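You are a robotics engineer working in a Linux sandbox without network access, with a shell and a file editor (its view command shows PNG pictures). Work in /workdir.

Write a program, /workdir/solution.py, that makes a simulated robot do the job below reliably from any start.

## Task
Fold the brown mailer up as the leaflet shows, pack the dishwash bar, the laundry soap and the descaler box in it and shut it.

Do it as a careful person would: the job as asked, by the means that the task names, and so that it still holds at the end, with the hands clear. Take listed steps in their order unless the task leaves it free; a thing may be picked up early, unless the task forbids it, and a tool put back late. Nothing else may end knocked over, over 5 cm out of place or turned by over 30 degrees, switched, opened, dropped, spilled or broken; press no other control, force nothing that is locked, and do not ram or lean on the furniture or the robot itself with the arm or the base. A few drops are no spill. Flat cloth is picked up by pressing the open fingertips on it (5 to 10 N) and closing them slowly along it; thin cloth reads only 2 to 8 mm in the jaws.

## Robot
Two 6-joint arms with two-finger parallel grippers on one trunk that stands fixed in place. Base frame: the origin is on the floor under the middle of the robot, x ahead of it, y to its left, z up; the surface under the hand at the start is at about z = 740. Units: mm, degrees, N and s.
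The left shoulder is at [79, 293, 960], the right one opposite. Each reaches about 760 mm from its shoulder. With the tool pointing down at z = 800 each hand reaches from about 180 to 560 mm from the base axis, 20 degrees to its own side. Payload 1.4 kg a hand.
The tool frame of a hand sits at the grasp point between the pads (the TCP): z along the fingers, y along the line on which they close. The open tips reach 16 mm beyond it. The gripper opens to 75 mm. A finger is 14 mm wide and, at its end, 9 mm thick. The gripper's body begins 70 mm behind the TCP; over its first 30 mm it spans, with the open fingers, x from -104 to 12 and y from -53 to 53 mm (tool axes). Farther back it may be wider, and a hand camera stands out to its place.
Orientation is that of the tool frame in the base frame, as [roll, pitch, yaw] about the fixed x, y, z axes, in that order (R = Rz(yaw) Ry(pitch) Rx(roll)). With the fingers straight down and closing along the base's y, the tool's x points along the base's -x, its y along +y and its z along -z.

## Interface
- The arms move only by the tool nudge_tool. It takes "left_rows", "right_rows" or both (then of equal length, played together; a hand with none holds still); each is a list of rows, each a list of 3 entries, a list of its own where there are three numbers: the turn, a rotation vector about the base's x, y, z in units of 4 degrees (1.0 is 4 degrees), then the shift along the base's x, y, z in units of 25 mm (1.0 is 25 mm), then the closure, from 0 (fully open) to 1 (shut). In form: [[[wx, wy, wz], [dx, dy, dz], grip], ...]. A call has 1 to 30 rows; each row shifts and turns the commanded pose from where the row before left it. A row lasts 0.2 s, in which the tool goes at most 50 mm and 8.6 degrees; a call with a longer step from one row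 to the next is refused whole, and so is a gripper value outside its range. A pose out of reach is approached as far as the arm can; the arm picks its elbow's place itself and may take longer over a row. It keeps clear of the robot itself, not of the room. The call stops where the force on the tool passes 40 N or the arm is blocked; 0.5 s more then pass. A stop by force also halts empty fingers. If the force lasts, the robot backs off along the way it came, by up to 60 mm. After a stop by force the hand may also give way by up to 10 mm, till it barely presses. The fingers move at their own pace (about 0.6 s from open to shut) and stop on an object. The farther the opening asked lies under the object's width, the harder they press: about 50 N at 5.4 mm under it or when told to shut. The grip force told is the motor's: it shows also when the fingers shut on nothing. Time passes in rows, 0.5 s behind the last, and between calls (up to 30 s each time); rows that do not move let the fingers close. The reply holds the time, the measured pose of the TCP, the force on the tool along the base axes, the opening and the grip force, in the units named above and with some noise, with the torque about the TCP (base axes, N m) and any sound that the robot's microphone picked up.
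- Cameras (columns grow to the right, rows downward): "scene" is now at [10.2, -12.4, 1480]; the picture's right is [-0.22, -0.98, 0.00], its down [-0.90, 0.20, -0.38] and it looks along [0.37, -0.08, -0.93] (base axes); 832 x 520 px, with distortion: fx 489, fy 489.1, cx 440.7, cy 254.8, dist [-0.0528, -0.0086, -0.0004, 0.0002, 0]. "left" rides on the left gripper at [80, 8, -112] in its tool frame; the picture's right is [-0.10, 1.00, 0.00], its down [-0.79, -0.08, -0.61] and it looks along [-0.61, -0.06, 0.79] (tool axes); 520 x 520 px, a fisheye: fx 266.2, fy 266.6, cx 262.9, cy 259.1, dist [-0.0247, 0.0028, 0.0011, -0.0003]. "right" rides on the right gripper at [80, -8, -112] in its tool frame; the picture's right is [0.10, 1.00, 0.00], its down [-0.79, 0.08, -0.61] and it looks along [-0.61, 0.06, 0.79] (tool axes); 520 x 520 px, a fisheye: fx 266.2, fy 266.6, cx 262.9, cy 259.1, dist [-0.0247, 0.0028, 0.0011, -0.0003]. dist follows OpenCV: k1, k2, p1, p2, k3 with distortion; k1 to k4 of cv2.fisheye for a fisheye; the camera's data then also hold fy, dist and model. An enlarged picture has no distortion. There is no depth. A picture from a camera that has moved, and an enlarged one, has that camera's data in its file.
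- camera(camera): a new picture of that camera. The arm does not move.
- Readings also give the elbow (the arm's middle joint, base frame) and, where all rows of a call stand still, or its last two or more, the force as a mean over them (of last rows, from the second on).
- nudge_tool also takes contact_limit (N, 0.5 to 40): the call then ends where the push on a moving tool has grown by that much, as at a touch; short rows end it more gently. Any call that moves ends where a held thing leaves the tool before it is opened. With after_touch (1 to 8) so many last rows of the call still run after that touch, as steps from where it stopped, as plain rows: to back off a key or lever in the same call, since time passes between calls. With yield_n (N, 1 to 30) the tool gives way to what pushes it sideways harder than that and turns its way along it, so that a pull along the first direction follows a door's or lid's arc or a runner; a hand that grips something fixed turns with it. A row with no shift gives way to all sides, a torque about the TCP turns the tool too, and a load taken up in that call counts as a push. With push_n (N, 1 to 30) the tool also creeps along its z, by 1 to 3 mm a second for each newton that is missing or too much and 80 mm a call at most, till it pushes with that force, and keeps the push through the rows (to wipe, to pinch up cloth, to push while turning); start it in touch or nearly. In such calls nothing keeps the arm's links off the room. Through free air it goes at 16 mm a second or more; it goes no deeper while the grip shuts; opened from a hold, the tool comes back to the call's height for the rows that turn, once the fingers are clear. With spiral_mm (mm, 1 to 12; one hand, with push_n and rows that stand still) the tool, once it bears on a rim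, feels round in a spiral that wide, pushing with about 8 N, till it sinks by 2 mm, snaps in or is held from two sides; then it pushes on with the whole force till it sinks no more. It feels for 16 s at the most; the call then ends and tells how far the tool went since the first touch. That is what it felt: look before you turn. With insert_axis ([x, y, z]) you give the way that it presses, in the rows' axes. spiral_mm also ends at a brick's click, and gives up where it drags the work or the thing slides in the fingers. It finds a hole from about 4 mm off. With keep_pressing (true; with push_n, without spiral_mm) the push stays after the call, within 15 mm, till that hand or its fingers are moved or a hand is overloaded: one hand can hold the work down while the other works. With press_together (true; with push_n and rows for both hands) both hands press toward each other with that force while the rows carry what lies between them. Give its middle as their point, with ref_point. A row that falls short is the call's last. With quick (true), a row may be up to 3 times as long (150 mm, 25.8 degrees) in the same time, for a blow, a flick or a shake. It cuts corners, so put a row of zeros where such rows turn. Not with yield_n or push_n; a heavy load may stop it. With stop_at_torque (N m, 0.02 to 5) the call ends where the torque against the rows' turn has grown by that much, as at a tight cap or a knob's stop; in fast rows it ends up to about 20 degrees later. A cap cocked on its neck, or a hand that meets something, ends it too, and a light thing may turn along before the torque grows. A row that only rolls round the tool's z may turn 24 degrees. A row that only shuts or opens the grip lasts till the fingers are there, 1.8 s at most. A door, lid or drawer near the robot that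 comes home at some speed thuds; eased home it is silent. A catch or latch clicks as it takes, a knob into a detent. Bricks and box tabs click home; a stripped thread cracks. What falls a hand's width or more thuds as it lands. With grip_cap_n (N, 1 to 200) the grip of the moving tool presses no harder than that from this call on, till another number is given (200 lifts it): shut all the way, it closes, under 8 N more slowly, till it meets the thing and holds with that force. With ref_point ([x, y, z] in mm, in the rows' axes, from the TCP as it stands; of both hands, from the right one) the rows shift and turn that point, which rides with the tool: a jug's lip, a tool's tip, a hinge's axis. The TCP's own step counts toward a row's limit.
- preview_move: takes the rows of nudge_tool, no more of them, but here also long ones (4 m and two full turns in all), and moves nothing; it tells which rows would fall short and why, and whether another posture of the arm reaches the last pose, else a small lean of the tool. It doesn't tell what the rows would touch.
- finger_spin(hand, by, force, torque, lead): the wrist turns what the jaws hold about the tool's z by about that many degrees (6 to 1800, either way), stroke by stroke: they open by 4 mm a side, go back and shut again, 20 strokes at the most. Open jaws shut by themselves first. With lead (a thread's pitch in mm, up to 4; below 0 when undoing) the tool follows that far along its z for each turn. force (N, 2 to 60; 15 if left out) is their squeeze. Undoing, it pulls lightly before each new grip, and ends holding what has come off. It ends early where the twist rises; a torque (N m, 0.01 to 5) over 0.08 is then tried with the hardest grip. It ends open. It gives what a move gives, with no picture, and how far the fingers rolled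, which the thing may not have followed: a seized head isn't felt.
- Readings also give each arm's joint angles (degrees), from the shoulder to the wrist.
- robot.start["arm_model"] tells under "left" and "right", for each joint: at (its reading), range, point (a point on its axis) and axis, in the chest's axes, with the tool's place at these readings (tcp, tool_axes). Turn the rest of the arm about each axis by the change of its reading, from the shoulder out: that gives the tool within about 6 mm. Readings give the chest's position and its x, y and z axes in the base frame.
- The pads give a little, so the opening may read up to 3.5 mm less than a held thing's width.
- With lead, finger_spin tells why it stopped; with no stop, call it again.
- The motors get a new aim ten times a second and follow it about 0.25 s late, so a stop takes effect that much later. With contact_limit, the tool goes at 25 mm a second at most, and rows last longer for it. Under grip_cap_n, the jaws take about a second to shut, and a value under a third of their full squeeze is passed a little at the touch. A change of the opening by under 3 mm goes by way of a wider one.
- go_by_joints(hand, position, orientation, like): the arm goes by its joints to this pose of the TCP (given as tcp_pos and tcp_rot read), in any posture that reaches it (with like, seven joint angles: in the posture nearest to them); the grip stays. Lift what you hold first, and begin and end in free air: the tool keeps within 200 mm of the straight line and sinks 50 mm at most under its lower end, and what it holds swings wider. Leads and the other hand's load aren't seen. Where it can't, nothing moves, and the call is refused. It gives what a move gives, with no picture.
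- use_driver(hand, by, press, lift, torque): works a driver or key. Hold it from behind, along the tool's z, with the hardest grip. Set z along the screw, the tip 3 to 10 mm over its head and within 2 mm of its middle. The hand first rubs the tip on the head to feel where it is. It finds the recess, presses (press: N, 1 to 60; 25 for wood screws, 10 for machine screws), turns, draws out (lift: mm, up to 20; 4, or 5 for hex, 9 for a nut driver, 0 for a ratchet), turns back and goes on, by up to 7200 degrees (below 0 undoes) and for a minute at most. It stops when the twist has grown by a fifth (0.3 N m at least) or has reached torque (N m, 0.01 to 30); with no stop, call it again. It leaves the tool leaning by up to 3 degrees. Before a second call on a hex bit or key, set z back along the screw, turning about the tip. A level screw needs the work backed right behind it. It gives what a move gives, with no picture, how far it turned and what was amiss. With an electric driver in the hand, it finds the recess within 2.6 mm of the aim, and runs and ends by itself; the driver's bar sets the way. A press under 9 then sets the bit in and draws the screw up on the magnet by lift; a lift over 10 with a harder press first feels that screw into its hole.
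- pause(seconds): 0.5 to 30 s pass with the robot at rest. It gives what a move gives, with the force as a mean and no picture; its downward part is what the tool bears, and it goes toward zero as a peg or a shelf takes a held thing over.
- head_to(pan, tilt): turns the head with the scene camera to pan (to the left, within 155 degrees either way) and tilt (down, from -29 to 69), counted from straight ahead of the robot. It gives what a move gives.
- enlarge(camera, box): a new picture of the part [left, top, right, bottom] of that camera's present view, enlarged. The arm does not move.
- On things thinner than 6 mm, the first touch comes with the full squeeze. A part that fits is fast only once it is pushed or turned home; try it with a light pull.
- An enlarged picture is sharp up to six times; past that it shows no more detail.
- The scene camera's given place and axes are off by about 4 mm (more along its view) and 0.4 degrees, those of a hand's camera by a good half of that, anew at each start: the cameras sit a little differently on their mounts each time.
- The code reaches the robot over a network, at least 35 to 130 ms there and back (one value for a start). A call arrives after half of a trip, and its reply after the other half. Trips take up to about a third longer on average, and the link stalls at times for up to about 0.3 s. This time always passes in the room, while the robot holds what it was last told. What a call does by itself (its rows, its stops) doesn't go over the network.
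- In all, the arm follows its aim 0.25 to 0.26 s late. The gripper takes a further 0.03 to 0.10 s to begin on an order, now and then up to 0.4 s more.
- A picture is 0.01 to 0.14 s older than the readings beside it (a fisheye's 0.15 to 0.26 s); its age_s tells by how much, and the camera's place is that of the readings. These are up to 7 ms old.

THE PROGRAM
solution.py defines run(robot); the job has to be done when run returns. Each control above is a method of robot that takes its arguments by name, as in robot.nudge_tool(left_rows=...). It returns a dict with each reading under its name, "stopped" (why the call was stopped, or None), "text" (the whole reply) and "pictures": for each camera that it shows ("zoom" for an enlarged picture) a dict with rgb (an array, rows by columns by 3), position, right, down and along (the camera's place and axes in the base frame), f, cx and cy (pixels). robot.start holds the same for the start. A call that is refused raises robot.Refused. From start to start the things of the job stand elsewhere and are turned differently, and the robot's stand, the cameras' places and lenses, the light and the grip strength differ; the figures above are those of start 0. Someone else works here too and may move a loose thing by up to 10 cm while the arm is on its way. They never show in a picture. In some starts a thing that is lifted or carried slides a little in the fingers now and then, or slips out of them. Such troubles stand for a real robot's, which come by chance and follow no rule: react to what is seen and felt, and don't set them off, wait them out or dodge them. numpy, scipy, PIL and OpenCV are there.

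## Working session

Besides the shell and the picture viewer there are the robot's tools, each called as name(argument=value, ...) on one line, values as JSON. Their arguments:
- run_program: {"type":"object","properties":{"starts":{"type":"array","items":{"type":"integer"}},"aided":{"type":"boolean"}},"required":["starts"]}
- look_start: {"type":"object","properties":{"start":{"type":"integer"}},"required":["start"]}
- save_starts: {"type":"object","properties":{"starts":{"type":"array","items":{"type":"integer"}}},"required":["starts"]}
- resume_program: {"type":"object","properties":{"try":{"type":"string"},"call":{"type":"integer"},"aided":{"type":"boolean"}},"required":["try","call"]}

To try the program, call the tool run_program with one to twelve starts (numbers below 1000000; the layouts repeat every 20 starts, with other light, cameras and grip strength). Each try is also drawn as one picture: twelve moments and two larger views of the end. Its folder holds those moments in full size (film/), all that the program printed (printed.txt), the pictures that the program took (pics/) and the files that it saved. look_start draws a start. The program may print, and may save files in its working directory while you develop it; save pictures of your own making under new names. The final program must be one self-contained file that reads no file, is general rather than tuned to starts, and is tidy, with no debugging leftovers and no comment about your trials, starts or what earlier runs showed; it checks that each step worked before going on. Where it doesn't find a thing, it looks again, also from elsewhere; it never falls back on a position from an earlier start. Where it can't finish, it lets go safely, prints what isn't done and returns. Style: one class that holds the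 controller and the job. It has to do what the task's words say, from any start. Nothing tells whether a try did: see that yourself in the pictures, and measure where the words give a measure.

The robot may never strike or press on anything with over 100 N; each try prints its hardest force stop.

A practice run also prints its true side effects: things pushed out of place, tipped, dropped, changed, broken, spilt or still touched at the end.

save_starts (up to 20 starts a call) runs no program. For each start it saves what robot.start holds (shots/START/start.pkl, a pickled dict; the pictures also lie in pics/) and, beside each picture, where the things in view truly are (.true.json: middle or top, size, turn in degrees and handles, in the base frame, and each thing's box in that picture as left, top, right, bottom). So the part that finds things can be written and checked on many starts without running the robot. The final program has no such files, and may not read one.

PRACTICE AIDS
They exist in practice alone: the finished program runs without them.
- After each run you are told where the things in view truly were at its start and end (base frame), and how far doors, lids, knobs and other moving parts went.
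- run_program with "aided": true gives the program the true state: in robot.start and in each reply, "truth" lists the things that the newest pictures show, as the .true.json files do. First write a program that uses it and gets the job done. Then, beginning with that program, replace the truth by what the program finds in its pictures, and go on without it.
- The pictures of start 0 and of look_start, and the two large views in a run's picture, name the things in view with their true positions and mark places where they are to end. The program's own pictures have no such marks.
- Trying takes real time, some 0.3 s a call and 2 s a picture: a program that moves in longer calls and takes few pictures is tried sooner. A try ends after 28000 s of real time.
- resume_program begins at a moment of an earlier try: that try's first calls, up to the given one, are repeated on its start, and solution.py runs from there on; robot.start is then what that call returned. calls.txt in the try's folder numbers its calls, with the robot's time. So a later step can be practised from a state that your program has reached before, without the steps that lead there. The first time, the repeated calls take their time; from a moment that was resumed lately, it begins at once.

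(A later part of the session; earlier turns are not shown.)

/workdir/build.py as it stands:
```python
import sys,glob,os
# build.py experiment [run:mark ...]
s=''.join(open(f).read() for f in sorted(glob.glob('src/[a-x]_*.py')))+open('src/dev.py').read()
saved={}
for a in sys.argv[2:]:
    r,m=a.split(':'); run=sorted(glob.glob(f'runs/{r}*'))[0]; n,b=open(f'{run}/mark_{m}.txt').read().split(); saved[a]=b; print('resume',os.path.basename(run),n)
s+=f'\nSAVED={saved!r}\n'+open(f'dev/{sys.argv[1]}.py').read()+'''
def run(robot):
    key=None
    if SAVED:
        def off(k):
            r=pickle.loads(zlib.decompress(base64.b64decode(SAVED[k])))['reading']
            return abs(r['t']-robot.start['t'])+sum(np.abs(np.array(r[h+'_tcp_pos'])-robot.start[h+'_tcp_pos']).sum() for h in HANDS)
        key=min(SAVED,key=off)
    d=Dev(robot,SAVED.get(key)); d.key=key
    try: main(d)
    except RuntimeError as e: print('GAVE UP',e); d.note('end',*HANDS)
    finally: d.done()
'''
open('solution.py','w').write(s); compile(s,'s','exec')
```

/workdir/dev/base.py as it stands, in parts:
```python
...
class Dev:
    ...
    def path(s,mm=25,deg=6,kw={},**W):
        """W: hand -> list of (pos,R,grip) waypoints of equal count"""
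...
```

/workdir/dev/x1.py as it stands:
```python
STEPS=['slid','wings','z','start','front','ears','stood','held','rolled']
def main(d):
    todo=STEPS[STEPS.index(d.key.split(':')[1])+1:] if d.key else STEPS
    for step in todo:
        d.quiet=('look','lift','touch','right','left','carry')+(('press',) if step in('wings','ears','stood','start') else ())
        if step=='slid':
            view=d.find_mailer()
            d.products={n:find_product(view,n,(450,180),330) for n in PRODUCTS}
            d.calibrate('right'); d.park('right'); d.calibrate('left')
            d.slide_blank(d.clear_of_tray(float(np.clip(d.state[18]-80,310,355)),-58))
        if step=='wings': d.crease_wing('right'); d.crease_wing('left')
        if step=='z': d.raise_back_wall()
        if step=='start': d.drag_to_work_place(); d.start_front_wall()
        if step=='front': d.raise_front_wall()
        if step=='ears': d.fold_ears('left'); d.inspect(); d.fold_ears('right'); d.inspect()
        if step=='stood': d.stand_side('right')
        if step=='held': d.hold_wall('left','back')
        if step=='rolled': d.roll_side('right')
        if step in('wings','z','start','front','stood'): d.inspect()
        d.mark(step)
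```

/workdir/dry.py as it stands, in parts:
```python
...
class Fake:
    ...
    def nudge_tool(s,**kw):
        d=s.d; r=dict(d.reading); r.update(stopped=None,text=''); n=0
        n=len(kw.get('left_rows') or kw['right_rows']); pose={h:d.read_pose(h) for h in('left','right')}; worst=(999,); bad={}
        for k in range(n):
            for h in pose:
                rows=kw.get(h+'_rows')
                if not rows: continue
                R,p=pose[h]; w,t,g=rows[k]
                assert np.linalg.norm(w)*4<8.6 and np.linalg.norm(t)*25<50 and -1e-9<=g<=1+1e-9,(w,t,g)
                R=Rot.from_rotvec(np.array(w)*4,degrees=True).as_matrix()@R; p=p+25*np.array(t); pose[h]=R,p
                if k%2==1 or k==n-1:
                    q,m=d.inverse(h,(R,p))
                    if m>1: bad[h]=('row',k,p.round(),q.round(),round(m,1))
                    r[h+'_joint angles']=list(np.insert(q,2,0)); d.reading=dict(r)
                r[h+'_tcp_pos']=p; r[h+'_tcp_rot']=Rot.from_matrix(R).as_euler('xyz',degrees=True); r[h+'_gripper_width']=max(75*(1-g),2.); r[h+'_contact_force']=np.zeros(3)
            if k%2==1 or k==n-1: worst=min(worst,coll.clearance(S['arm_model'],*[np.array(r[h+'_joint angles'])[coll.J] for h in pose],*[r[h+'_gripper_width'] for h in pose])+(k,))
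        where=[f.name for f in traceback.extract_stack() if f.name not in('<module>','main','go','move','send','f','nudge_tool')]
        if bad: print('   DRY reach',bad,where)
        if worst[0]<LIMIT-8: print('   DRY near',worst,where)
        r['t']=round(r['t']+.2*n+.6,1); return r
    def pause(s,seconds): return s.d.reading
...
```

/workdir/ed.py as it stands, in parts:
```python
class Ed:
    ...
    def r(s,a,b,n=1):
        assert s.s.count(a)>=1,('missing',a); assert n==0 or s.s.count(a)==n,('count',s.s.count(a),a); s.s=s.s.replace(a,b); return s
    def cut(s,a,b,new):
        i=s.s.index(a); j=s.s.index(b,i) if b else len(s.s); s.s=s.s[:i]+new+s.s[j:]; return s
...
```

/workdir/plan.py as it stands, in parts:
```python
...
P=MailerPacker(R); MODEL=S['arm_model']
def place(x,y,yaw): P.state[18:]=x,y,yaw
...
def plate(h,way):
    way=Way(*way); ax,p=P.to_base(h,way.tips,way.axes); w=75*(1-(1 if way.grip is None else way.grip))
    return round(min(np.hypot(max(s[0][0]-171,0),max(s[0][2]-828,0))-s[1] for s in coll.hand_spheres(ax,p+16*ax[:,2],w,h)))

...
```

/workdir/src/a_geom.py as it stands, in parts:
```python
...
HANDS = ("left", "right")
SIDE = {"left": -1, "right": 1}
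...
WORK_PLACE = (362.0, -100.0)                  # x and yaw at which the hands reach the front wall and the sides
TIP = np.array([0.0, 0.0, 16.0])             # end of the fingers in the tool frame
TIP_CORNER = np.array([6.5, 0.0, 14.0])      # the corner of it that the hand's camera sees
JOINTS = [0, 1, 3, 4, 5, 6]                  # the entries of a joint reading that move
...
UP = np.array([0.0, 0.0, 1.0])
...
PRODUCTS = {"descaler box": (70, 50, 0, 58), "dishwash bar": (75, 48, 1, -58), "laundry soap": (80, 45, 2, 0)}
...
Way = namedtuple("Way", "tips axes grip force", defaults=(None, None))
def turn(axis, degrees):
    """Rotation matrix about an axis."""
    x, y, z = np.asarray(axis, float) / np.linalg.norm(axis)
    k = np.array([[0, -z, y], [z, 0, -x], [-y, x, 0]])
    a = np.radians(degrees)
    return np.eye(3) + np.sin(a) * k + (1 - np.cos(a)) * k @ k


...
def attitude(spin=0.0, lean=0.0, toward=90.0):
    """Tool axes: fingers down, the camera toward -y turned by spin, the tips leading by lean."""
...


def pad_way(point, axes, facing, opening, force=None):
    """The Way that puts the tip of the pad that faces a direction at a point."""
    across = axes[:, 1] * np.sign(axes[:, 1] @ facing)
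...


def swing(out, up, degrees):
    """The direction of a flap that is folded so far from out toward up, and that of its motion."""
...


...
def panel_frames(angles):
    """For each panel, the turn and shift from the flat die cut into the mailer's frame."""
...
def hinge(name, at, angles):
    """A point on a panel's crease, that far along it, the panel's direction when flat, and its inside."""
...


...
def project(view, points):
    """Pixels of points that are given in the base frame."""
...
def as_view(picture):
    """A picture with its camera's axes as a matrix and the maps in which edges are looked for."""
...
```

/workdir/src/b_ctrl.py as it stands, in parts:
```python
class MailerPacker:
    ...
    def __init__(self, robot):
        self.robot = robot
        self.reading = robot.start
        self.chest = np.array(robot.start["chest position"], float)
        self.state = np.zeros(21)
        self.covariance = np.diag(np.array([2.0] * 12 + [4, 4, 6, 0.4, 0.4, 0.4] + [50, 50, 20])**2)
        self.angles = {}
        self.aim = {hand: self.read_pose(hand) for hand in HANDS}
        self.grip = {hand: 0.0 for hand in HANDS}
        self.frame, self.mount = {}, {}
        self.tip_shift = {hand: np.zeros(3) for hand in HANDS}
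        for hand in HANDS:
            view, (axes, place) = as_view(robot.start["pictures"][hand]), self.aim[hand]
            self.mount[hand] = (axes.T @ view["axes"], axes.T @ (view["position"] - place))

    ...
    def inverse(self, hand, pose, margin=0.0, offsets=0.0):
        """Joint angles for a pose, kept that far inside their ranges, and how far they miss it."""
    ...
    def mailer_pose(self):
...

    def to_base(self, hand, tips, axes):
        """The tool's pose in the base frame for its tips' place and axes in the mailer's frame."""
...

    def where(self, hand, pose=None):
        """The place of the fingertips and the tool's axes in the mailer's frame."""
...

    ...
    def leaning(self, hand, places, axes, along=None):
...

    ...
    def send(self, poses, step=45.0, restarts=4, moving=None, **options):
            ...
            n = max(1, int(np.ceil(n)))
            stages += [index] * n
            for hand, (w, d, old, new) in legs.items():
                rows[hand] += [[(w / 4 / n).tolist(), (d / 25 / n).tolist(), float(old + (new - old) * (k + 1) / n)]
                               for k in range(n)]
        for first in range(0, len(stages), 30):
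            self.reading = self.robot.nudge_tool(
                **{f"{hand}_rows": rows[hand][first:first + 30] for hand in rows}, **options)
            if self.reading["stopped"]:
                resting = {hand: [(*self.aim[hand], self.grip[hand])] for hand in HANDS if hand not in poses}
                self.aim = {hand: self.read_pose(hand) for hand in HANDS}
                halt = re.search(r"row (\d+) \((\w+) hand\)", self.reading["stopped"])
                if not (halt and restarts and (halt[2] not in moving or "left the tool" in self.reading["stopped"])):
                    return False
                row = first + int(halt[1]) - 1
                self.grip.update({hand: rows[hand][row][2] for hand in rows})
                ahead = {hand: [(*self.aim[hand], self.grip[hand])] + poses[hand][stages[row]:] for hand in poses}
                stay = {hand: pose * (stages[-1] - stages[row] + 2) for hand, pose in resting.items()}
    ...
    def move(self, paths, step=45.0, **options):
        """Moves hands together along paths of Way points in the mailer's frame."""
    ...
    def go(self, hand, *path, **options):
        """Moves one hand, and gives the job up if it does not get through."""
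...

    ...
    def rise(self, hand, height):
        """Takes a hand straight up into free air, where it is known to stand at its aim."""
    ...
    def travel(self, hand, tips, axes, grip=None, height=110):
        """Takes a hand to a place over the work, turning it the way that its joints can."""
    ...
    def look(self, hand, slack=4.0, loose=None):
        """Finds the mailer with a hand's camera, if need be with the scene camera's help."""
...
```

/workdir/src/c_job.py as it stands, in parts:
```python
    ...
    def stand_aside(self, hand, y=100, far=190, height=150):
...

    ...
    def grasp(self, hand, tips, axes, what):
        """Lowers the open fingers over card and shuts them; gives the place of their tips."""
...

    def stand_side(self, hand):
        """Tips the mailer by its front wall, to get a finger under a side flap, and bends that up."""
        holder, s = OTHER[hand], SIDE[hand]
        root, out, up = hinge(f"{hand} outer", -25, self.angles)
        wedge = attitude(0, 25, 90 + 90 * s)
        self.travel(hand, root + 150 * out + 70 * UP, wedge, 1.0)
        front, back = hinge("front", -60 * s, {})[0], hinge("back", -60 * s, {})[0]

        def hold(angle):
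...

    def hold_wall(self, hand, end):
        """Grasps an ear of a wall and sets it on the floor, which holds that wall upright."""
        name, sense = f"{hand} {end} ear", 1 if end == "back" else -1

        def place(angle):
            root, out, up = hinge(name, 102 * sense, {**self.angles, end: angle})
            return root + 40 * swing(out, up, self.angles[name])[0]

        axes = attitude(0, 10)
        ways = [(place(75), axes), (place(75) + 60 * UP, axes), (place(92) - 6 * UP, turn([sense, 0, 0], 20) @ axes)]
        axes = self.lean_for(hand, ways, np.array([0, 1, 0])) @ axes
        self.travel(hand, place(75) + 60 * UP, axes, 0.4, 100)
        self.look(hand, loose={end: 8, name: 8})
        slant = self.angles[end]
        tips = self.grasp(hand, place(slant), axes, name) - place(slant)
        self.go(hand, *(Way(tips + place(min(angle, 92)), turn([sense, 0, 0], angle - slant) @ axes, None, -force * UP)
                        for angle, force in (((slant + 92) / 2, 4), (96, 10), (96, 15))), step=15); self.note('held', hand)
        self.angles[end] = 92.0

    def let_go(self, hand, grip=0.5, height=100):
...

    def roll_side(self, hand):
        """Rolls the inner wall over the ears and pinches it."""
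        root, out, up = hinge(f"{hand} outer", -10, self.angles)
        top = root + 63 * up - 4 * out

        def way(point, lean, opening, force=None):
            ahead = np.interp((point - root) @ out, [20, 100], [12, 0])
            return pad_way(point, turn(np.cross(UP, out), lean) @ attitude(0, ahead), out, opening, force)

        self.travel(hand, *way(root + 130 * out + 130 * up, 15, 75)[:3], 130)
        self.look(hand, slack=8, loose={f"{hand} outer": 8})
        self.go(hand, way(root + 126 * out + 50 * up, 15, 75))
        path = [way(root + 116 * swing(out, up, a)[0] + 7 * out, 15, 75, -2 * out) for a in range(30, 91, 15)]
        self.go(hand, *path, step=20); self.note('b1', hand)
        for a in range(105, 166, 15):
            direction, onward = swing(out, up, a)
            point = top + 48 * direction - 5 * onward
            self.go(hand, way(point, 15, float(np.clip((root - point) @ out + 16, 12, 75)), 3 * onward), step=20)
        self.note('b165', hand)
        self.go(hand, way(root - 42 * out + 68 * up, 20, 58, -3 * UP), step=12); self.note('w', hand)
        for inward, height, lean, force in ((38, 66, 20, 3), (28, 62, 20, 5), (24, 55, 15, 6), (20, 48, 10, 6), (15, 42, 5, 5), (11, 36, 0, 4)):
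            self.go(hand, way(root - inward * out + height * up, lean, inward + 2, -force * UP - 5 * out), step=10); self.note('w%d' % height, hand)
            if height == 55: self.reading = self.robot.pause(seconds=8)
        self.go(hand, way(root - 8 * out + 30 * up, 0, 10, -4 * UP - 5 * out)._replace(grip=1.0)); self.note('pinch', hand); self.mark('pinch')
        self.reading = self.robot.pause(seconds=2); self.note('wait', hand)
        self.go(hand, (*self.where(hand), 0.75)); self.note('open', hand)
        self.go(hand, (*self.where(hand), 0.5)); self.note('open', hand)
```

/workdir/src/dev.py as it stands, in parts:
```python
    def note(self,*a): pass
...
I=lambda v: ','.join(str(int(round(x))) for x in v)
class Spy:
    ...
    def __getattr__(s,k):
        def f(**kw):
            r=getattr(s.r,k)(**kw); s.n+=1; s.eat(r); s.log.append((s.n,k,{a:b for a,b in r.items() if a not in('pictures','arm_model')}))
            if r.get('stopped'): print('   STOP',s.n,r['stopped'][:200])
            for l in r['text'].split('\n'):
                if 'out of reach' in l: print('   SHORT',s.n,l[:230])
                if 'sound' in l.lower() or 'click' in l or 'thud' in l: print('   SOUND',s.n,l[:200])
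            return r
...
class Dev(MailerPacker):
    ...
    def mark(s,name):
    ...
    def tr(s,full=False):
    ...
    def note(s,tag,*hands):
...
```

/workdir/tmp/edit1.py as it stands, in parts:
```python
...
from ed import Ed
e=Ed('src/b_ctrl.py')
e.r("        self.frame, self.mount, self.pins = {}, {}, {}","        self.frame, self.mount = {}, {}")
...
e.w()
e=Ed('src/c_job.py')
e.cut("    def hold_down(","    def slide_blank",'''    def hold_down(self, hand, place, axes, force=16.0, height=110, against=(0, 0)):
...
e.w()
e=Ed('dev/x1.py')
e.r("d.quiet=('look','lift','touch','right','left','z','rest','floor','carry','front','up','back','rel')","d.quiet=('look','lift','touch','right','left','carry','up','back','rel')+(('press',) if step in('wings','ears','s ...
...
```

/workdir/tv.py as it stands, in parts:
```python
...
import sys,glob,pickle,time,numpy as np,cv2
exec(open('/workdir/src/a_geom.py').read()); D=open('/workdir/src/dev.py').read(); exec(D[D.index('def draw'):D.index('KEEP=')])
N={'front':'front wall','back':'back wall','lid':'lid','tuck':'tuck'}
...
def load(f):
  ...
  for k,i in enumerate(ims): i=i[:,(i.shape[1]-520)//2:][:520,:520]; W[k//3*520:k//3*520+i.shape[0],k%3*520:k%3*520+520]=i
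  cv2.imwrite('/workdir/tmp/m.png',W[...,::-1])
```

```bash
cd /workdir; cat > dev/x2.py <<'E'
def main(d):
    hand='right'; root,out,up=hinge('right outer',-10,d.angles)
    def fine(t): print(t,[d.a('right '+n) for n in('outer wall','wall top','inner wall')],d.reading['right_gripper_width'],'z',I(d.where(hand)[0]),'F',I(d.mailer_pose()[0].T@d.reading['right_contact_force']),'lean %.0f'%np.degrees(np.arcsin(d.where(hand)[1][0,2])),d.tr())
    p=np.array([101.,-11,55]); ax=attitude(0,0)
    c=np.array([p[0]+4.5,p[1],66.])
    d.go(hand,(*d.where(hand),.7))
    R=turn(np.cross(out,UP),-12)
    d.go(hand,(c+R@(p-c),R@ax,.7),step=25); fine('up')
    d.go(hand,Way(c+R@(p-c),R@ax,1.),grip_cap_n=200); fine('shut')
    for a in (-6,0,6,12,18,24):
        R=turn(np.cross(out,UP),a)
        d.go(hand,Way(c+R@(p-c),R@ax,1.,-8*UP),step=9); fine(a)
    d.mark('wrung')
    d.go(hand,(*d.where(hand),.6)); fine('open')
E
python3 build.py x2 102_start14:wrung
```

```text
resume 102_start14 275
```

resume_program(try="102_start14", call=275, aided=true)

```text
start 14: the program ran to its end; ended at 488 s after 10 calls; force stops 0; side effects: parcel left back ear is still touched; picture: runs/103_start14/film.png
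truly, at the start (base frame, mm): brown mailer middle [324.0, -141.0, 741.0], turned -85.0 degrees; dishwash bar middle [511.0, 231.0, 752.0], turned 101.0 degrees; brown mailer inside top [328.0, -141.0, 743.0], turned -85.0 degrees; laundry soap middle [428.0, 210.0, 752.0], turned 104.0 degrees; descaler box middle [346.0, 190.0, 752.0], turned 107.0 degrees; brown mailer left outer wall middle [312.0, -2.0, 741.0], turned to 0.0 degrees (shut 90.0, open 0.0); brown mailer back wall middle [422.0, -132.0, 741.0], turned to -0.0 degrees (shut 90.0, open 0.0); brown mailer front wall middle [227.0, -150.0, 741.0], turned to 0.0 degrees (shut 90.0, open 0.0); brown mailer left wall top middle [309.0, 33.0, 741.0], turned to 0.0 degrees (shut 90.0, open 0.0); brown mailer left back ear middle [409.0, 2.0, 741.0], turned to 0.0 degrees (shut 90.0, open 0.0); brown mailer left front ear middle [216.0, -15.0, 741.0], turned to -0.0 degrees (shut 90.0, open 0.0); bath cleaner card middle [246.0, 574.0, 778.0], turned -90.0 degrees; shelf divider middle [310.0, 397.0, 775.0], turned 0.0 degrees; brown mailer left inner wall middle [306.0, 67.0, 741.0], turned to 0.0 degrees (shut 90.0, open 0.0); shelf divider middle [360.0, 397.0, 775.0], turned 0.0 degrees; brown mailer right outer wall middle [336.0, -280.0, 741.0], turned to 0.0 degrees (shut 90.0, open 0.0)
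truly, at the end (base frame, mm): brown mailer middle [373.0, -145.0, 741.0], turned -103.0 degrees; dishwash bar middle [511.0, 231.0, 752.0], turned 101.0 degrees; brown mailer inside top [377.0, -146.0, 743.0], turned -103.0 degrees; laundry soap middle [428.0, 210.0, 752.0], turned 104.0 degrees; descaler box middle [346.0, 190.0, 752.0], turned 107.0 degrees; brown mailer right wall top middle [349.0, -247.0, 805.0], turned to 84.0 degrees (shut 90.0, open 0.0); brown mailer left back ear middle [432.0, -51.0, 771.0], turned to 90.0 degrees (shut 90.0, open 0.0); brown mailer right inner wall middle [350.0, -243.0, 774.0], turned to 95.3 degrees (shut 90.0, open 0.0); brown mailer right outer wall middle [348.0, -250.0, 773.0], turned to 90.4 degrees (shut 90.0, open 0.0); brown mailer right front ear middle [311.0, -238.0, 774.0], turned to 90.2 degrees (shut 90.0, open 0.0); brown mailer left front ear middle [359.0, -33.0, 774.0], turned to 88.8 degrees (shut 90.0, open 0.0); brown mailer left outer wall middle [405.0, -9.0, 742.0], turned to 0.4 degrees (shut 90.0, open 0.0); brown mailer left wall top middle [413.0, 25.0, 742.0], turned to 0.1 degrees (shut 90.0, open 0.0); brown mailer left inner wall middle [421.0, 59.0, 742.0], turned to -0.0 degrees (shut 90.0, open 0.0); brown mailer back wall middle [437.0, -160.0, 773.0], turned to 91.3 degrees (shut 90.0, open 0.0); brown mailer front wall middle [306.0, -129.0, 773.0], turned to 84.7 degrees (shut 90.0, open 0.0)
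truly, parts that move: brown mailer left outer wall turns from 90 (shut) to 0 (open) degrees: 0 at the start, 0 to 0.4 on the way, 0.4 at the end; brown mailer back wall turns from 90 (shut) to 0 (open) degrees: -0 at the start, -0 to 91.4 on the way, 91.3 at the end; brown mailer front wall turns from 90 (shut) to 0 (open) degrees: 0 at the start, 0 to 84.7 on the way, 84.7 at the end; brown mailer left wall top turns from 90 (shut) to 0 (open) degrees: 0 at the start, 0 to 0.1 on the way, 0.1 at the end; brown mailer left back ear turns from 90 (shut) to 0 (open) degrees: 0 at the start, 0 to 90.3 on the way, 90 at the end; brown mailer left front ear turns from 90 (shut) to 0 (open) degrees: -0 at the start, -0 to 88.8 on the way, 88.8 at the end; brown mailer left inner wall turns from 90 (shut) to 0 (open) degrees: 0 at the start, 0 to 0 on the way, -0 at the end; brown mailer right outer wall turns from 90 (shut) to 0 (open) degrees: 0 at the start, 0 to 90.4 on the way, 90.4 at the end
up [90.3, 79.4, 99.8] 22.3 z 98,-11,57 F -1,2,0 lean -13 riw=100 fw=85
   SOUND 278 heard: click, click
shut [89.7, 80.3, 100.0] 9.5 z 102,-12,56 F 0,1,0 lean -12 rwt=80
-6 [89.7, 81.3, 99.0] 9.2 z 102,-12,55 F 0,-1,10 lean -6 rwt=81 riw=99
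0 [89.7, 82.1, 98.3] 8.0 z 102,-12,55 F 2,-2,7 lean -0 rwt=82 riw=98
6 [90.4, 83.4, 97.0] 8.6 z 102,-12,55 F 5,-1,8 lean 5 rwt=83 riw=97
12 [90.4, 83.8, 96.6] 9.5 z 102,-12,54 F 4,-1,7 lean 10 rwt=84
18 [90.4, 84.0, 96.4] 10.7 z 102,-13,54 F 4,-2,8 lean 16 riw=96
24 [90.4, 84.0, 96.4] 11.6 z 102,-13,55 F 4,-1,11 lean 22 
MARK wrung 284 t 487.2 rwt=84 lbe=90 riw=96 row=90 rfe=90 lfe=89 bw=91 llw=95 fw=85 M=(373,-145,-103,0)
open [90.4, 84.0, 95.3] 29.6 z 102,-13,54 F -2,2,-1 lean 21 riw=95
```

```bash
cd /workdir; cat plan.py | head -70; cat coll.py | head -50; python3 -c "
import pickle
S=pickle.load(open('shots/14/start.pkl','rb'));m=S['arm_model']['right']
for k in m: print(k,m[k])"
```

```text
# offline posture checks in the mailer's frame
import pickle,glob,numpy as np,coll
G={}; exec(''.join(open(f).read() for f in sorted(glob.glob('/workdir/src/[a-x]_*.py'))),G); globals().update({k:v for k,v in G.items() if not k.startswith('__')})
np.set_printoptions(precision=0,suppress=True,linewidth=200)
S=pickle.load(open('/workdir/shots/14/start.pkl','rb'))
class R: start=S
P=MailerPacker(R); MODEL=S['arm_model']
def place(x,y,yaw): P.state[18:]=x,y,yaw
def joints(h,tips,axes): return P.inverse(h,P.to_base(h,tips,axes),margin=0)[0]
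def arms(l,r):
    l,r=Way(*l),Way(*r); w=lambda a: 75*(1-(1 if a.grip is None else a.grip))
    return coll.clearance(MODEL,joints('left',l.tips,l.axes),joints('right',r.tips,r.axes),w(l),w(r))
def _fill(n):
    o=np.array(PANELS[n][3],np.float32); lo,hi=o.min(0),o.max(0)
    g=[(x,y,0) for x in np.arange(lo[0],hi[0],5) for y in np.arange(lo[1],hi[1],5) if cv2.pointPolygonTest(o,(float(x),float(y)),False)>=0]
    return np.vstack([np.array(g).reshape(-1,3),RIMS[n][0]])
FILL={n:_fill(n) for n in PANELS}
def card(h,way,angles,skip=(),near=14):
    way=Way(*way); w=75*(1-(1 if way.grip is None else way.grip)); tips=np.array(way.tips,float)
    Sp=[s for s in coll.hand_spheres(way.axes,tips,w,h) if (tips-s[0])@way.axes[:,2]>near]
    a=np.array([s[0] for s in Sp]); r=np.array([s[1] for s in Sp]); best=(999,)
    for n,(Rr,o) in panel_frames(angles).items():
        if n in skip: continue
        D=np.linalg.norm(a[:,None]-(FILL[n]@Rr.T+o)[None],axis=2).min(1)-r-1.5; i=D.argmin()
        best=min(best,(round(D[i]),Sp[i][2],n))
    return best
def plate(h,way):
    way=Way(*way); ax,p=P.to_base(h,way.tips,way.axes); w=75*(1-(1 if way.grip is None else way.grip))
    return round(min(np.hypot(max(s[0][0]-171,0),max(s[0][2]-828,0))-s[1] for s in coll.hand_spheres(ax,p+16*ax[:,2],w,h)))

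def aimj(h,w):
    w=Way(*w); f=None if w.force is None else P.mailer_pose()[0]@w.force
    return P.inverse(h,P.offset_pose(h,P.to_base(h,w.tips,w.axes),-1,f))[0]
def width(w): w=Way(*w); return 75*(1-(1 if w.grip is None else w.grip))
def arms2(l,r): return coll.clearance(MODEL,aimj('left',l),aimj('right',r),width(l),width(r))
import numpy as np
from scipy.spatial.transform import Rotation as Rot
J=[0,1,3,4,5,6]
def turn(a,d): a=np.array(a,float); return Rot.from_rotvec(a/np.linalg.norm(a)*d,degrees=True).as_matrix()
def chain(model,q):
    R,t=np.eye(3),np.array([0,0,960.]); P=[];A=[]
    for i,a in zip(J,q):
        p,ax=np.array(model['point'][i]),model['axis'][i]; P.append(R@p+t); A.append(R@ax)
        r=turn(ax,a-model['at'][i]); R,t=R@r,t+R@(p-r@p)
    return P,A,R@np.array(model['tool_axes']).T,R@model['tcp']+t
def seg(a,b,r,name,n=None):
    n=n or max(2,int(np.linalg.norm(b-a)/8)+1); return [(a+(b-a)*f,r,name) for f in np.linspace(0,1,n)]
def hand_spheres(R,tip,w,h):
    T=lambda x,y,z: tip+R@np.array([x,y,-z]); S=[]
    S+=seg(T(-46,0,110),T(-46,0,200),29,'cyl')
    b=40+13*w/75
    for x in (-92,-70,-46,-22,0): S+=seg(T(x,-b+13,93),T(x,b-13,93),13,'body')
    sy=8 if h=='left' else -8
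    S+=seg(T(84,sy,138),T(84,sy,138),20,'cam',1)+seg(T(-20,0,150),T(70,sy,148),9,'arm')
    for s in(-1,1):
        S+=seg(T(1,s*(w/2+2),3),T(0,s*(w/2+4),28),4,'fin')+seg(T(0,s*(w/2+4),28),T(-4,s*(w/2+12),68),8,'fin')+seg(T(-12,s*(w/2+3),18),T(-88,s*(w/2+12),72),6,'slant')
    return S
def spheres(model,q,w,h):
    P,A,R,p=chain(model,q); tip=p+16*R[:,2]; S=hand_spheres(R,tip,w,h)
    S+=seg(P[2],P[3],32,'fore')+seg(P[3]-A[3]*15,P[3]+A[3]*15,33,'j4')+seg(P[3],P[4],28,'l4')
    u=(P[4]-P[5]); u=A[4]*np.sign(u@A[4]); S+=seg(P[4]-u*40,P[4]+u*12,31,'j5')
    return np.array([s[0] for s in S]),np.array([s[1] for s in S]),[s[2] for s in S]
def clearance(models,ql,qr,wl,wr):
    a,ra,na=spheres(models['left'],ql,wl,'left'); b,rb,nb=spheres(models['right'],qr,wr,'right')
    D=np.linalg.norm(a[:,None]-b[None],axis=2)-ra[:,None]-rb[None]; i,j=np.unravel_index(D.argmin(),D.shape)
    return round(D.min()),na[i],nb[j]
if __name__=='__main__':
    import pickle,glob
    M=pickle.load(open('shots/14/start.pkl','rb'))['arm_model']
    for f in sorted(glob.glob('runs/*/log.pkl')):
        L=pickle.load(open(f,'rb')); best=(999,)
        for e in L:
            i,r=e[0],e[-1]
            if not isinstance(r,dict) or 'left_joint angles' not in r: continue
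            q=[np.array(r[h+'_joint angles'])[J] for h in('left','right')]
            if np.linalg.norm(np.array(r['left_tcp_pos'])-r['right_tcp_pos'])>330: continue
            c=clearance(M,*q,r['left_gripper_width'],r['right_gripper_width'])
            if 'meet the other' in r.get('text',''): print(f[5:16],i,'MEET',c)
            elif c<best: best=c+(i,)
        if best[0]<25: print(f[5:16],'free',best)
at [35.11, 22.95, 0.0, 82.98, 73.75, 90.08, 34.91]
range [[-148.0, 173.0], [-88.0, 118.0], [0.0, 0.0], [2.0, 175.0], [-88.0, 88.0], [2.0, 178.0], [-118.0, 118.0]]
point [[60.0, -300.0, -40.9], [76.3, -288.5, 0.0], [76.3, -288.5, 0.0], [160.6, -229.3, 243.1], [366.8, -84.3, 233.5], [399.5, -61.4, 159.8], [367.3, -84.0, 124.2]]
axis [[0.0, 0.0, 1.0], [-0.5751, 0.8181, 0.0], [0.0, 0.0, 0.0], [-0.5751, 0.8181, 0.0], [-0.5751, 0.8181, 0.0], [-0.8181, -0.5751, -0.0056], [0.0054, 0.0021, -1.0]]
slides [False, False, False, False, False, False, False]
tcp [324.0, -83.9, -7.0]
tool_axes [[-1.0, -0.0034, -0.0054], [-0.0034, 1.0, 0.0021], [0.0054, 0.0021, -1.0]]
```

```bash
cd /workdir; cat > tmp/p1.py <<'E'
import sys; sys.path.insert(0,'/workdir')
from plan import *
def way(h,psi,tau,gam,cam,d=24):
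    s=SIDE[h]; A={'back':88,'lid':92-psi,'tuck':tau}
    R,o=panel_frames(A)['tuck']; tips=o+R@[s*74,258.5+d,0]
    z=R@[-s*np.cos(np.radians(gam)),np.sin(np.radians(gam)),0]; y=R[:,2]*cam; x=np.cross(y,z)
    return Way(tips,np.c_[x,y,z],1.),A,np.sign(x@R[:,1])
def marg(h,w):
    q,m=P.inverse(h,P.to_base(h,w.tips,w.axes)); lo,hi=np.array(MODEL[h]['range'])[JOINTS].T
    return (min(np.minimum(q-lo,hi-q).min(),q[2]-30) if m<.5 else -m),q
for h,yaws in(('left',(-90,-75,-60,-45,-30)),('right',(-105,-120,-135,-150,-165))):
  for x,y in((380,-150),(440,-150),(500,-150),(440,-60),(500,-60),(420,-230)):
    out=[]
    for yaw in yaws:
        place(x,y,yaw); best=(-99,)
        for gam in(0,12):
          for cam in(1,-1):
            W=[way(h,p,t,gam,cam) for p,t in((110,0),(90,30),(70,65),(45,100),(25,108),(14,100))]
            M=[marg(h,w[0]) for w in W]; q6=[m[1][5] for m in M]
            m=min(m[0] for m in M) if np.abs(np.diff(q6)).max()<120 else -50
            best=max(best,(round(m),gam,int(W[0][2]),min(plate(h,w[0]) for w in W),round(q6[0]),round(q6[-1])))
        out.append(f'{yaw}:{best}' if best[0]>0 else '')
    print(h,x,y,*out)
E
python3 tmp/p1.py
```

```text
left 380 -150     
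left 440 -150     
left 500 -150     
left 440 -60     
left 500 -60     
left 420 -230     
right 380 -150     
right 440 -150     
right 500 -150     
right 440 -60     
right 500 -60     
right 420 -230     
```

```bash
cd /workdir; cat >> tmp/p1.py <<'E'
for h,x,y,yaw in(('left',480,-150,-45),('right',480,-100,-150)):
  place(x,y,yaw)
  for cam in(1,-1):
    print(h,cam)
    for p,t in((170,0),(110,0),(90,30),(70,65),(45,100),(14,100)):
        w=way(h,p,t,6,cam); m,q=marg(h,w[0]); print('  ',p,t,round(m),q,w[2],P.to_base(h,*w[0][:2])[1])
E
python3 tmp/p1.py | tail -28
```

```text
left 1
   170 0 -28 [  25.   66.  115.  -88.   75. -100.] 1.0 [570.  68. 831.]
   110 0 -70 [  33.   52.  126.  -88.   80. -159.] 1.0 [502.  -1. 947.]
   90 30 -51 [ 35.  49. 127. -88.  77. 151.] 1.0 [457. -46. 953.]
   70 65 6 [ 38.  42. 129. -82.  77.  95.] 1.0 [418. -85. 928.]
   45 100 13 [ 48.  39. 130. -75.  90.  35.] 1.0 [ 391. -111.  877.]
   14 100 7 [ 57.  52. 126. -81. 101.   5.] 1.0 [ 375. -127.  813.]
left -1
   170 0 3 [ 13.  65. 109. -85.  64.  81.] -1.0 [570.  68. 831.]
   110 0 10 [ 28.  34. 129. -78.  75.  22.] -1.0 [502.  -1. 947.]
   90 30 9 [ 41.  31. 133. -79.  83. -30.] -1.0 [457. -46. 953.]
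   70 65 6 [ 52.  40. 132. -82.  91. -85.] -1.0 [418. -85. 928.]
   45 100 -26 [  56.   56.  127.  -87.   98. -144.] -1.0 [ 391. -111.  877.]
   14 100 -85 [  58.   71.  118.  -88.  102. -175.] -1.0 [ 375. -127.  813.]
right 1
   170 0 -61 [-24.  61. 129. -88.  42.  81.] -1.0 [ 511. -334.  831.]
   110 0 -34 [ -9.  22. 156. -88.  53.  24.] -1.0 [ 462. -249.  947.]
   90 30 -49 [  8.  15. 166. -88.  65. -28.] -1.0 [ 431. -195.  953.]
   70 65 -162 [ 26.  31. 175. -88.  80. -85.] -1.0 [ 403. -147.  928.]
   45 100 -421 [  34.   77.  175.  -88.   91. -145.] -1.0 [ 384. -114.  877.]
   14 100 -343 [121.  96. 173. -36. 161. -81.] -1.0 [373. -95. 813.]
right -1
   170 0 -216 [-12.  64. 152. -88.  53. -99.] 1.0 [ 511. -334.  831.]
   110 0 -338 [  -3.   51.  175.  -88.   59. -157.] 1.0 [ 462. -249.  947.]
   90 30 -288 [ -1.  47. 174. -88.  57. 153.] 1.0 [ 431. -195.  953.]
   70 65 -110 [  5.  35. 164. -88.  59.  95.] 1.0 [ 403. -147.  928.]
   45 100 -79 [ 20.  30. 168. -88.  77.  34.] 1.0 [ 384. -114.  877.]
   14 100 -202 [ 35.  47. 173. -88.  94.   4.] 1.0 [373. -95. 813.]
```

```bash
cd /workdir; python3 - <<'E'
import pickle,json,glob,numpy as np,cv2
from plan import *
ims=[]
for k in range(20):
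    S=pickle.load(open(f'shots/{k}/start.pkl','rb')); v=as_view(S['pictures']['scene'])
    T={}
    for f in glob.glob(f'shots/{k}/pics/*.true.json'):
        J=json.load(open(f)); J=J if isinstance(J,list) else J.get('things',J)
        for t in J: T[t['name']]=t
    pr=[T[n] for n in PRODUCTS if n in T]
    print(k,*['%d,%d,%d'%(*p['centre'][:2],p['yaw']) for p in pr],'|',*['%s %d,%d'%(n[:9],*(t.get('centre') or t.get('top'))[:2]) for n,t in T.items() if 'mailer' not in n and n not in PRODUCTS and abs((t.get('centre') or t.get('top'))[1])<520 and 'divider' not in n])
    x,y=np.meshgrid(np.arange(800,100,-4.),np.arange(500,-660,-4.),indexing='ij')
    px=project(v,np.stack([x,y,np.full_like(x,742)],-1)).astype(np.float32)
    im=cv2.remap(np.asarray(v['rgb']),px[...,0],px[...,1],cv2.INTER_LINEAR)
    for yy in(0,-400): cv2.line(im,((500-yy)//4,0),((500-yy)//4,175),(0,255,255),1)
    cv2.line(im,(0,50),(290,50),(0,255,255),1); cv2.putText(im,str(k),(2,14),0,.5,(255,255,0),1); ims.append(im)
cv2.imwrite('tmp/m.png',np.vstack([np.hstack(ims[i:i+5]) for i in range(0,20,5)])[...,::-1])
E
```

```text
0 362,177,102 530,202,95 446,189,98 | picking t 446,189
1 402,178,-88 232,182,-95 317,180,-91 | picking t 317,180
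2 402,225,97 571,236,91 486,230,94 | picking t 486,230
3 288,281,93 458,279,86 373,280,89 | picking t 373,280
4 462,173,-91 292,187,-98 377,180,-95 |
5 281,133,102 449,157,95 365,145,98 |
6 434,232,-102 270,276,-108 352,254,-105 | picking t 352,254
7 430,188,-97 263,218,-104 346,203,-100 | picking t 346,203
8 263,291,77 427,243,70 345,267,74 | picking t 345,267
9 558,57,-177 559,227,176 558,142,180 |
10 435,296,90 605,286,83 520,291,87 | picking t 520,291
11 328,220,81 494,184,74 411,202,78 |
12 555,313,15 590,147,8 572,230,12 |
13 349,252,78 513,208,72 431,230,75 | picking t 431,230
14 346,190,107 511,231,101 428,210,104 |
15 440,239,-98 274,273,-105 357,256,-102 | picking t 357,256
16 283,280,90 453,269,83 368,275,86 |
17 520,127,-103 358,175,-110 439,151,-107 |
18 342,257,83 509,225,76 426,241,79 | picking t 426,241
19 651,130,-86 481,129,-93 566,129,-90 | bath clea 346,474
```

View /workdir/tmp/m.png

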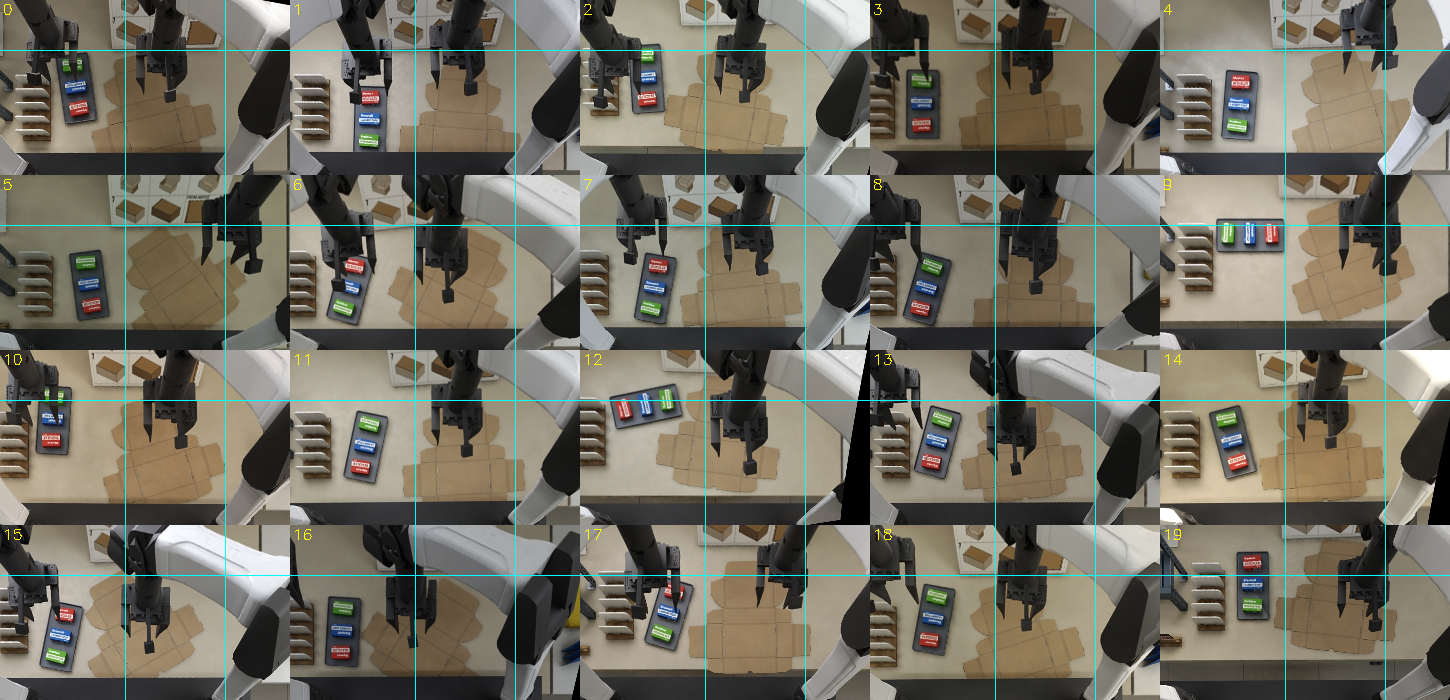

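```bash
cd /workdir; grep -n "heard" -r runs/103_start14/calls.txt | head -3; cat > tmp/e.py <<'E'
from ed import Ed
e=Ed('src/c_job.py')
e.cut('    def stand_side(self','    def hold_wall(','''    def wedge_way(self, hand, angle, force=1.0, radius=None):
        """The shut fingers under a side flap that stands at this angle."""
        root, out, up = hinge(f"{hand} outer", -25, {})
        direction, onward = swing(out, up, angle)
        tips = root + (radius or np.interp(angle, [5, 45], [122, 112])) * direction - 4 * onward
        return Way(tips, attitude(0, np.interp(angle, [20, 60], [38, 25]), 90 + 90 * SIDE[hand]), 1.0, force * onward)

    def leave_flap(self, hand):
        self.go(hand, *(self.wedge_way(hand, angle, 0) for angle in (60, 40, 25)), self.wedge_way(hand, 20, 0, 160), step=25)
        self.rise(hand, 130)
        self.angles.update({f"{hand} outer": 40.0, f"{hand} top": 5.0, f"{hand} inner": 2.0})

    def stand_first_side(self):
        """Tips the mailer by its front wall, to get a finger under the right flap, and bends that up."""
        self.travel("right", *self.wedge_way("right", 25, 0, 170)[:3])
        front, back = hinge("front", -60, {})[0], hinge("back", -60, {})[0]

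        def hold(angle):
            return front + 44 * swing(np.array([0, -1, 0]), UP, angle)[0]

        axes = self.leaning("left", [hold(80), hold(80) + 60 * UP], attitude(-90, 20, 0))
        self.travel("left", hold(80) + 55 * UP, axes, 0.4)
        self.look("left", loose={"front": 6})
        slant = self.angles["front"]
        axes = turn([1, 0, 0], 90 - slant) @ axes
        tips = self.grasp("left", hold(slant), axes, "front wall")
        tilt, upright = turn([1, 0, 0], -15), turn([1, 0, 0], slant - 93)
        self.go("left", (back + tilt @ (tips - back), tilt @ axes), step=20); self.note('tilt', 'left')
        self.go("right", self.wedge_way("right", 4, 0, 152), self.wedge_way("right", 5), step=25); self.note('under', 'right')
        self.move({"left": [(tips, axes), Way(tips, axes, None, -5 * UP)],
                   "right": [self.wedge_way("right", angle) for angle in (11, 22)]}, step=20); self.note('set', *HANDS)
        self.go("right", *(self.wedge_way("right", angle) for angle in (35, 50, 65, 80, 88)), step=25); self.note('up', *HANDS)
        self.go("left", Way(front + upright @ (tips - front), upright @ axes, None, -8 * UP), step=15); self.note('upright', *HANDS)
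        self.reading = self.robot.pause(seconds=4)
        self.go("left", (tips + 0.6 * (front + upright @ (tips - front) - tips), turn([1, 0, 0], slant - 87) @ axes))
        self.leave_flap("right")
        self.let_go("left"); self.note('rel', 'right')
        self.angles["front"] = 85.0

    def take_box(self):
        """Grasps the finished right wall; gives the tips' place and the tool's axes."""
        place, axes = np.array([105, -20, 32.0]), attitude(0, 10)
        self.travel("right", place + 60 * UP, axes, 0.5, 90)
        self.look("right")
        return self.grasp("right", place, axes, "right wall"), axes

    def carry_box(self, tips, axes, target, tilt=0.0):
        """Drags the box by its right wall to a place, its left side raised by tilt; gives the hold's new place."""
        x, y, yaw = np.array(target) - self.state[self.SLOT["mailer"]]
        shift, foot, raised = self.mailer_pose()[0].T @ [x, y, 0], np.array([110, 0, 0]), turn([0, 1, 0], tilt)
        ways = [(turn(UP, yaw * f) @ (foot + raised @ (tips - foot)) + shift * f, turn(UP, yaw * f) @ raised @ axes)
                for f in (0, 0.33, 0.67, 1)]
        self.go("right", *ways, step=25)
        missed = (self.where("right")[0] - ways[-1][0]) * [1, 1, 0]
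        self.state[self.SLOT["mailer"]] = np.array(target) + self.mailer_pose()[0] @ missed
        self.frame = {}
        return foot + raised.T @ (self.where("right")[0] - foot)

    def stand_second_side(self):
        """Takes the box to the packing place with the left flap in the air, and bends that up."""
        self.stand_aside("left", 0, 300)
        tips, axes = self.take_box()
        tips = self.carry_box(tips, axes, PACKING_PLACE, 9); self.note('carried', 'right')
        self.travel("left", *self.wedge_way("left", 14, 0, 160)[:3])
        self.go("left", self.wedge_way("left", 18), step=25); self.note('under', 'left')
        self.move({"right": [(tips, axes), Way(tips, axes, None, -8 * UP)],
                   "left": [self.wedge_way("left", angle) for angle in (24, 30)]}, step=20); self.note('set', *HANDS)
        self.go("left", *(self.wedge_way("left", angle) for angle in (45, 60, 75, 88)), step=25); self.note('up', *HANDS)
        self.reading = self.robot.pause(seconds=3)
        self.leave_flap("left")

''')
e.cut('    def roll_side(self',None,'''    def roll_side(self, hand):
        """Rolls the inner wall over the ears, and pinches its foot over the slots."""
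        root, out, up = hinge(f"{hand} outer", -22, self.angles)
        top = root + 63 * up - 4 * out

        def way(point, lean, opening, force=None):
            ahead = np.interp((point - root) @ out, [20, 100], [12, 0])
            return pad_way(point, turn(np.cross(UP, out), lean) @ attitude(0, ahead), out, opening, force)

        self.travel(hand, *way(root + 130 * out + 130 * up, 15, 75)[:3], 130)
        self.look(hand, slack=8, loose={f"{hand} outer": 8})
        self.go(hand, way(root + 126 * out + 50 * up, 15, 75))
        path = [way(root + 116 * swing(out, up, a)[0] + 7 * out, 15, 75, -2 * out) for a in range(30, 91, 15)]
        for a in range(105, 166, 15):
            direction, onward = swing(out, up, a)
            point = top + 48 * direction - 5 * onward
            path.append(way(point, 15, float(np.clip((root - point) @ out + 16, 12, 75)), 3 * onward))
        self.go(hand, *path, step=20); self.note('b165', hand)
        self.go(hand, way(root - 42 * out + 68 * up, 20, 58, -3 * UP), step=12); self.note('w', hand)
        for inward, height, lean, force in ((38, 66, 20, 3), (28, 62, 20, 5), (24, 55, 15, 6), (21, 46, 8, 6), (22, 30, 0, 3), (26, 14, 0, 0)):
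            self.go(hand, way(root - inward * out + height * up, lean, inward + 2, -force * UP - 5 * out), step=10); self.note('w%d' % height, hand)
        self.go(hand, way(root - 8 * out + 14 * up, 0, 10, -2 * out)._replace(grip=1.0)); self.note('pinch', hand)
        if not 6 < self.reading[f"{hand}_gripper_width"] < 12:
            raise RuntimeError(f"the {hand} wall does not close")
        self.angles.update({f"{hand} outer": 90.0, f"{hand} top": 80.0, f"{hand} inner": 100.0})

    def lock_side(self, hand):
        """Wrings the top of the pinched wall inward: that drags the inner wall down until its tabs click."""
        inward, clicks = np.array([0, -SIDE[hand], 0]), self.clicks
        tips, axes = self.where(hand)[0] * [1, 1, 0] + 53 * UP, attitude(0, 12)
        corner = tips + [4.5 * SIDE[hand], 0, 13]

        def way(lean, grip, force=None):
            return Way(corner + turn(inward, lean) @ (tips - corner), turn(inward, lean) @ axes, grip, force)

        self.go(hand, (*self.where(hand), 0.84), way(0, 0.84), step=25); self.note('up', hand)
        for first in (0, -10, -10, 0, -10):
            self.go(hand, way(first, None))
            self.go(hand, way(first, 1.0)); self.note('shut', hand)
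            self.go(hand, *(way(lean, 1.0, -8 * UP) for lean in range(first + 6, 27, 6)), step=9); self.note('wrung', hand)
            self.go(hand, self.where(hand), (*self.where(hand), 0.72), way(8, 0.75))
            if self.clicks > clicks:
                return
        raise RuntimeError(f"the tabs of the {hand} wall do not click")
''')
e.w()
Ed('src/a_geom.py').r('TIP = np.array([0.0, 0.0, 16.0])','PACKING_PLACE = (345.0, -65.0, -112.0)        # x, y and yaw of the box while it is packed and shut\nTIP = np.array([0.0, 0.0, 16.0])').w()
Ed('src/b_ctrl.py').r('''            if self.reading["stopped"]:
                resting''','''            self.clicks += self.reading["text"].count("click")
            if self.reading["stopped"]:
                resting''').r('''        self.angles = {}
''','''        self.angles = {}
        self.clicks = 0
''').w()
Ed('src/dev.py').r("    last={}\n","    last={}; clicks=0\n").w()
Ed('dev/x1.py').r("'stood','held','rolled']","'stood','right','second','left']").r('''d.stand_side('right')
        if step=='held': d.hold_wall('left','back')
        if step=='rolled': d.roll_side('right')
''','''d.stand_first_side()
        if step=='right': d.hold_wall('left','back'); d.roll_side('right'); d.lock_side('right'); d.rise('right',100); d.let_go('left'); d.angles['back']=87.
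        if step=='second': d.stand_second_side()
        if step=='left': d.roll_side('left'); d.let_go('right'); d.stand_aside('right',0,230); d.lock_side('left'); d.rise('left',100)
''').r("'front','stood')","'front','stood','right','left')").w()
Ed('dry.py').r("r.update(stopped=None,text='')","r.update(stopped=None,text='click')").r("max(75*(1-g),2.)","max(75*(1-g),8.)").w()
E
python3 tmp/e.py 2>&1 || PYTHONPATH=. python3 tmp/e.py; python3 build.py x1 092_start14:ears && python3 dry.py 30
```

```text
resume 092_start14 217
dry 092_start14:ears
   SOUND 218 click
   SOUND 219 click
   SOUND 220 click
   SOUND 221 click
   SOUND 222 click
   SOUND 223 click
   SOUND 224 click
   SOUND 225 click
   SOUND 226 click
   SOUND 227 click
   SOUND 228 click
   SOUND 229 click
   SOUND 230 click
   SOUND 231 click
   SOUND 232 click
   SOUND 233 click
   SOUND 234 click
   SOUND 235 click
   SOUND 236 click
  mark stood 385.9
   SOUND 237 click
   SOUND 238 click
   SOUND 239 click
   SOUND 240 click
   SOUND 241 click
   SOUND 242 click
   SOUND 243 click
   SOUND 244 click
   SOUND 245 click
   SOUND 246 click
   SOUND 247 click
   SOUND 248 click
   SOUND 249 click
   SOUND 250 click
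   SOUND 251 click
   SOUND 252 click
   SOUND 253 click
   SOUND 254 click
   SOUND 255 click
   SOUND 256 click
   SOUND 257 click
   SOUND 258 click
   SOUND 259 click
   SOUND 260 click
   SOUND 261 click
   SOUND 262 click
   SOUND 263 click
  mark right 423.3
   SOUND 264 click
   SOUND 265 click
   SOUND 266 click
   SOUND 267 click
   SOUND 268 click
   SOUND 269 click
   SOUND 270 click
   SOUND 271 click
   SOUND 272 click
   SOUND 273 click
   SOUND 274 click
   SOUND 275 click
  mark second 441.9
   SOUND 276 click
   SOUND 277 click
   SOUND 278 click
   SOUND 279 click
   SOUND 280 click
   SOUND 281 click
   SOUND 282 click
   SOUND 283 click
   SOUND 284 click
   SOUND 285 click
   SOUND 286 click
   SOUND 287 click
   SOUND 288 click
   SOUND 289 click
   SOUND 290 click
   SOUND 291 click
   SOUND 292 click
   SOUND 293 click
   SOUND 294 click
   SOUND 295 click
   SOUND 296 click
   SOUND 297 click
   SOUND 298 click
   SOUND 299 click
  mark left 473.3
```

```bash
cd /workdir; sed -i "s/text='click')/text=''); d.clicks+=1/" dry.py; python3 dry.py 30 | tail -5
```

```text
dry 092_start14:ears
  mark stood 385.9
  mark right 423.3
  mark second 441.9
  mark left 473.3
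```

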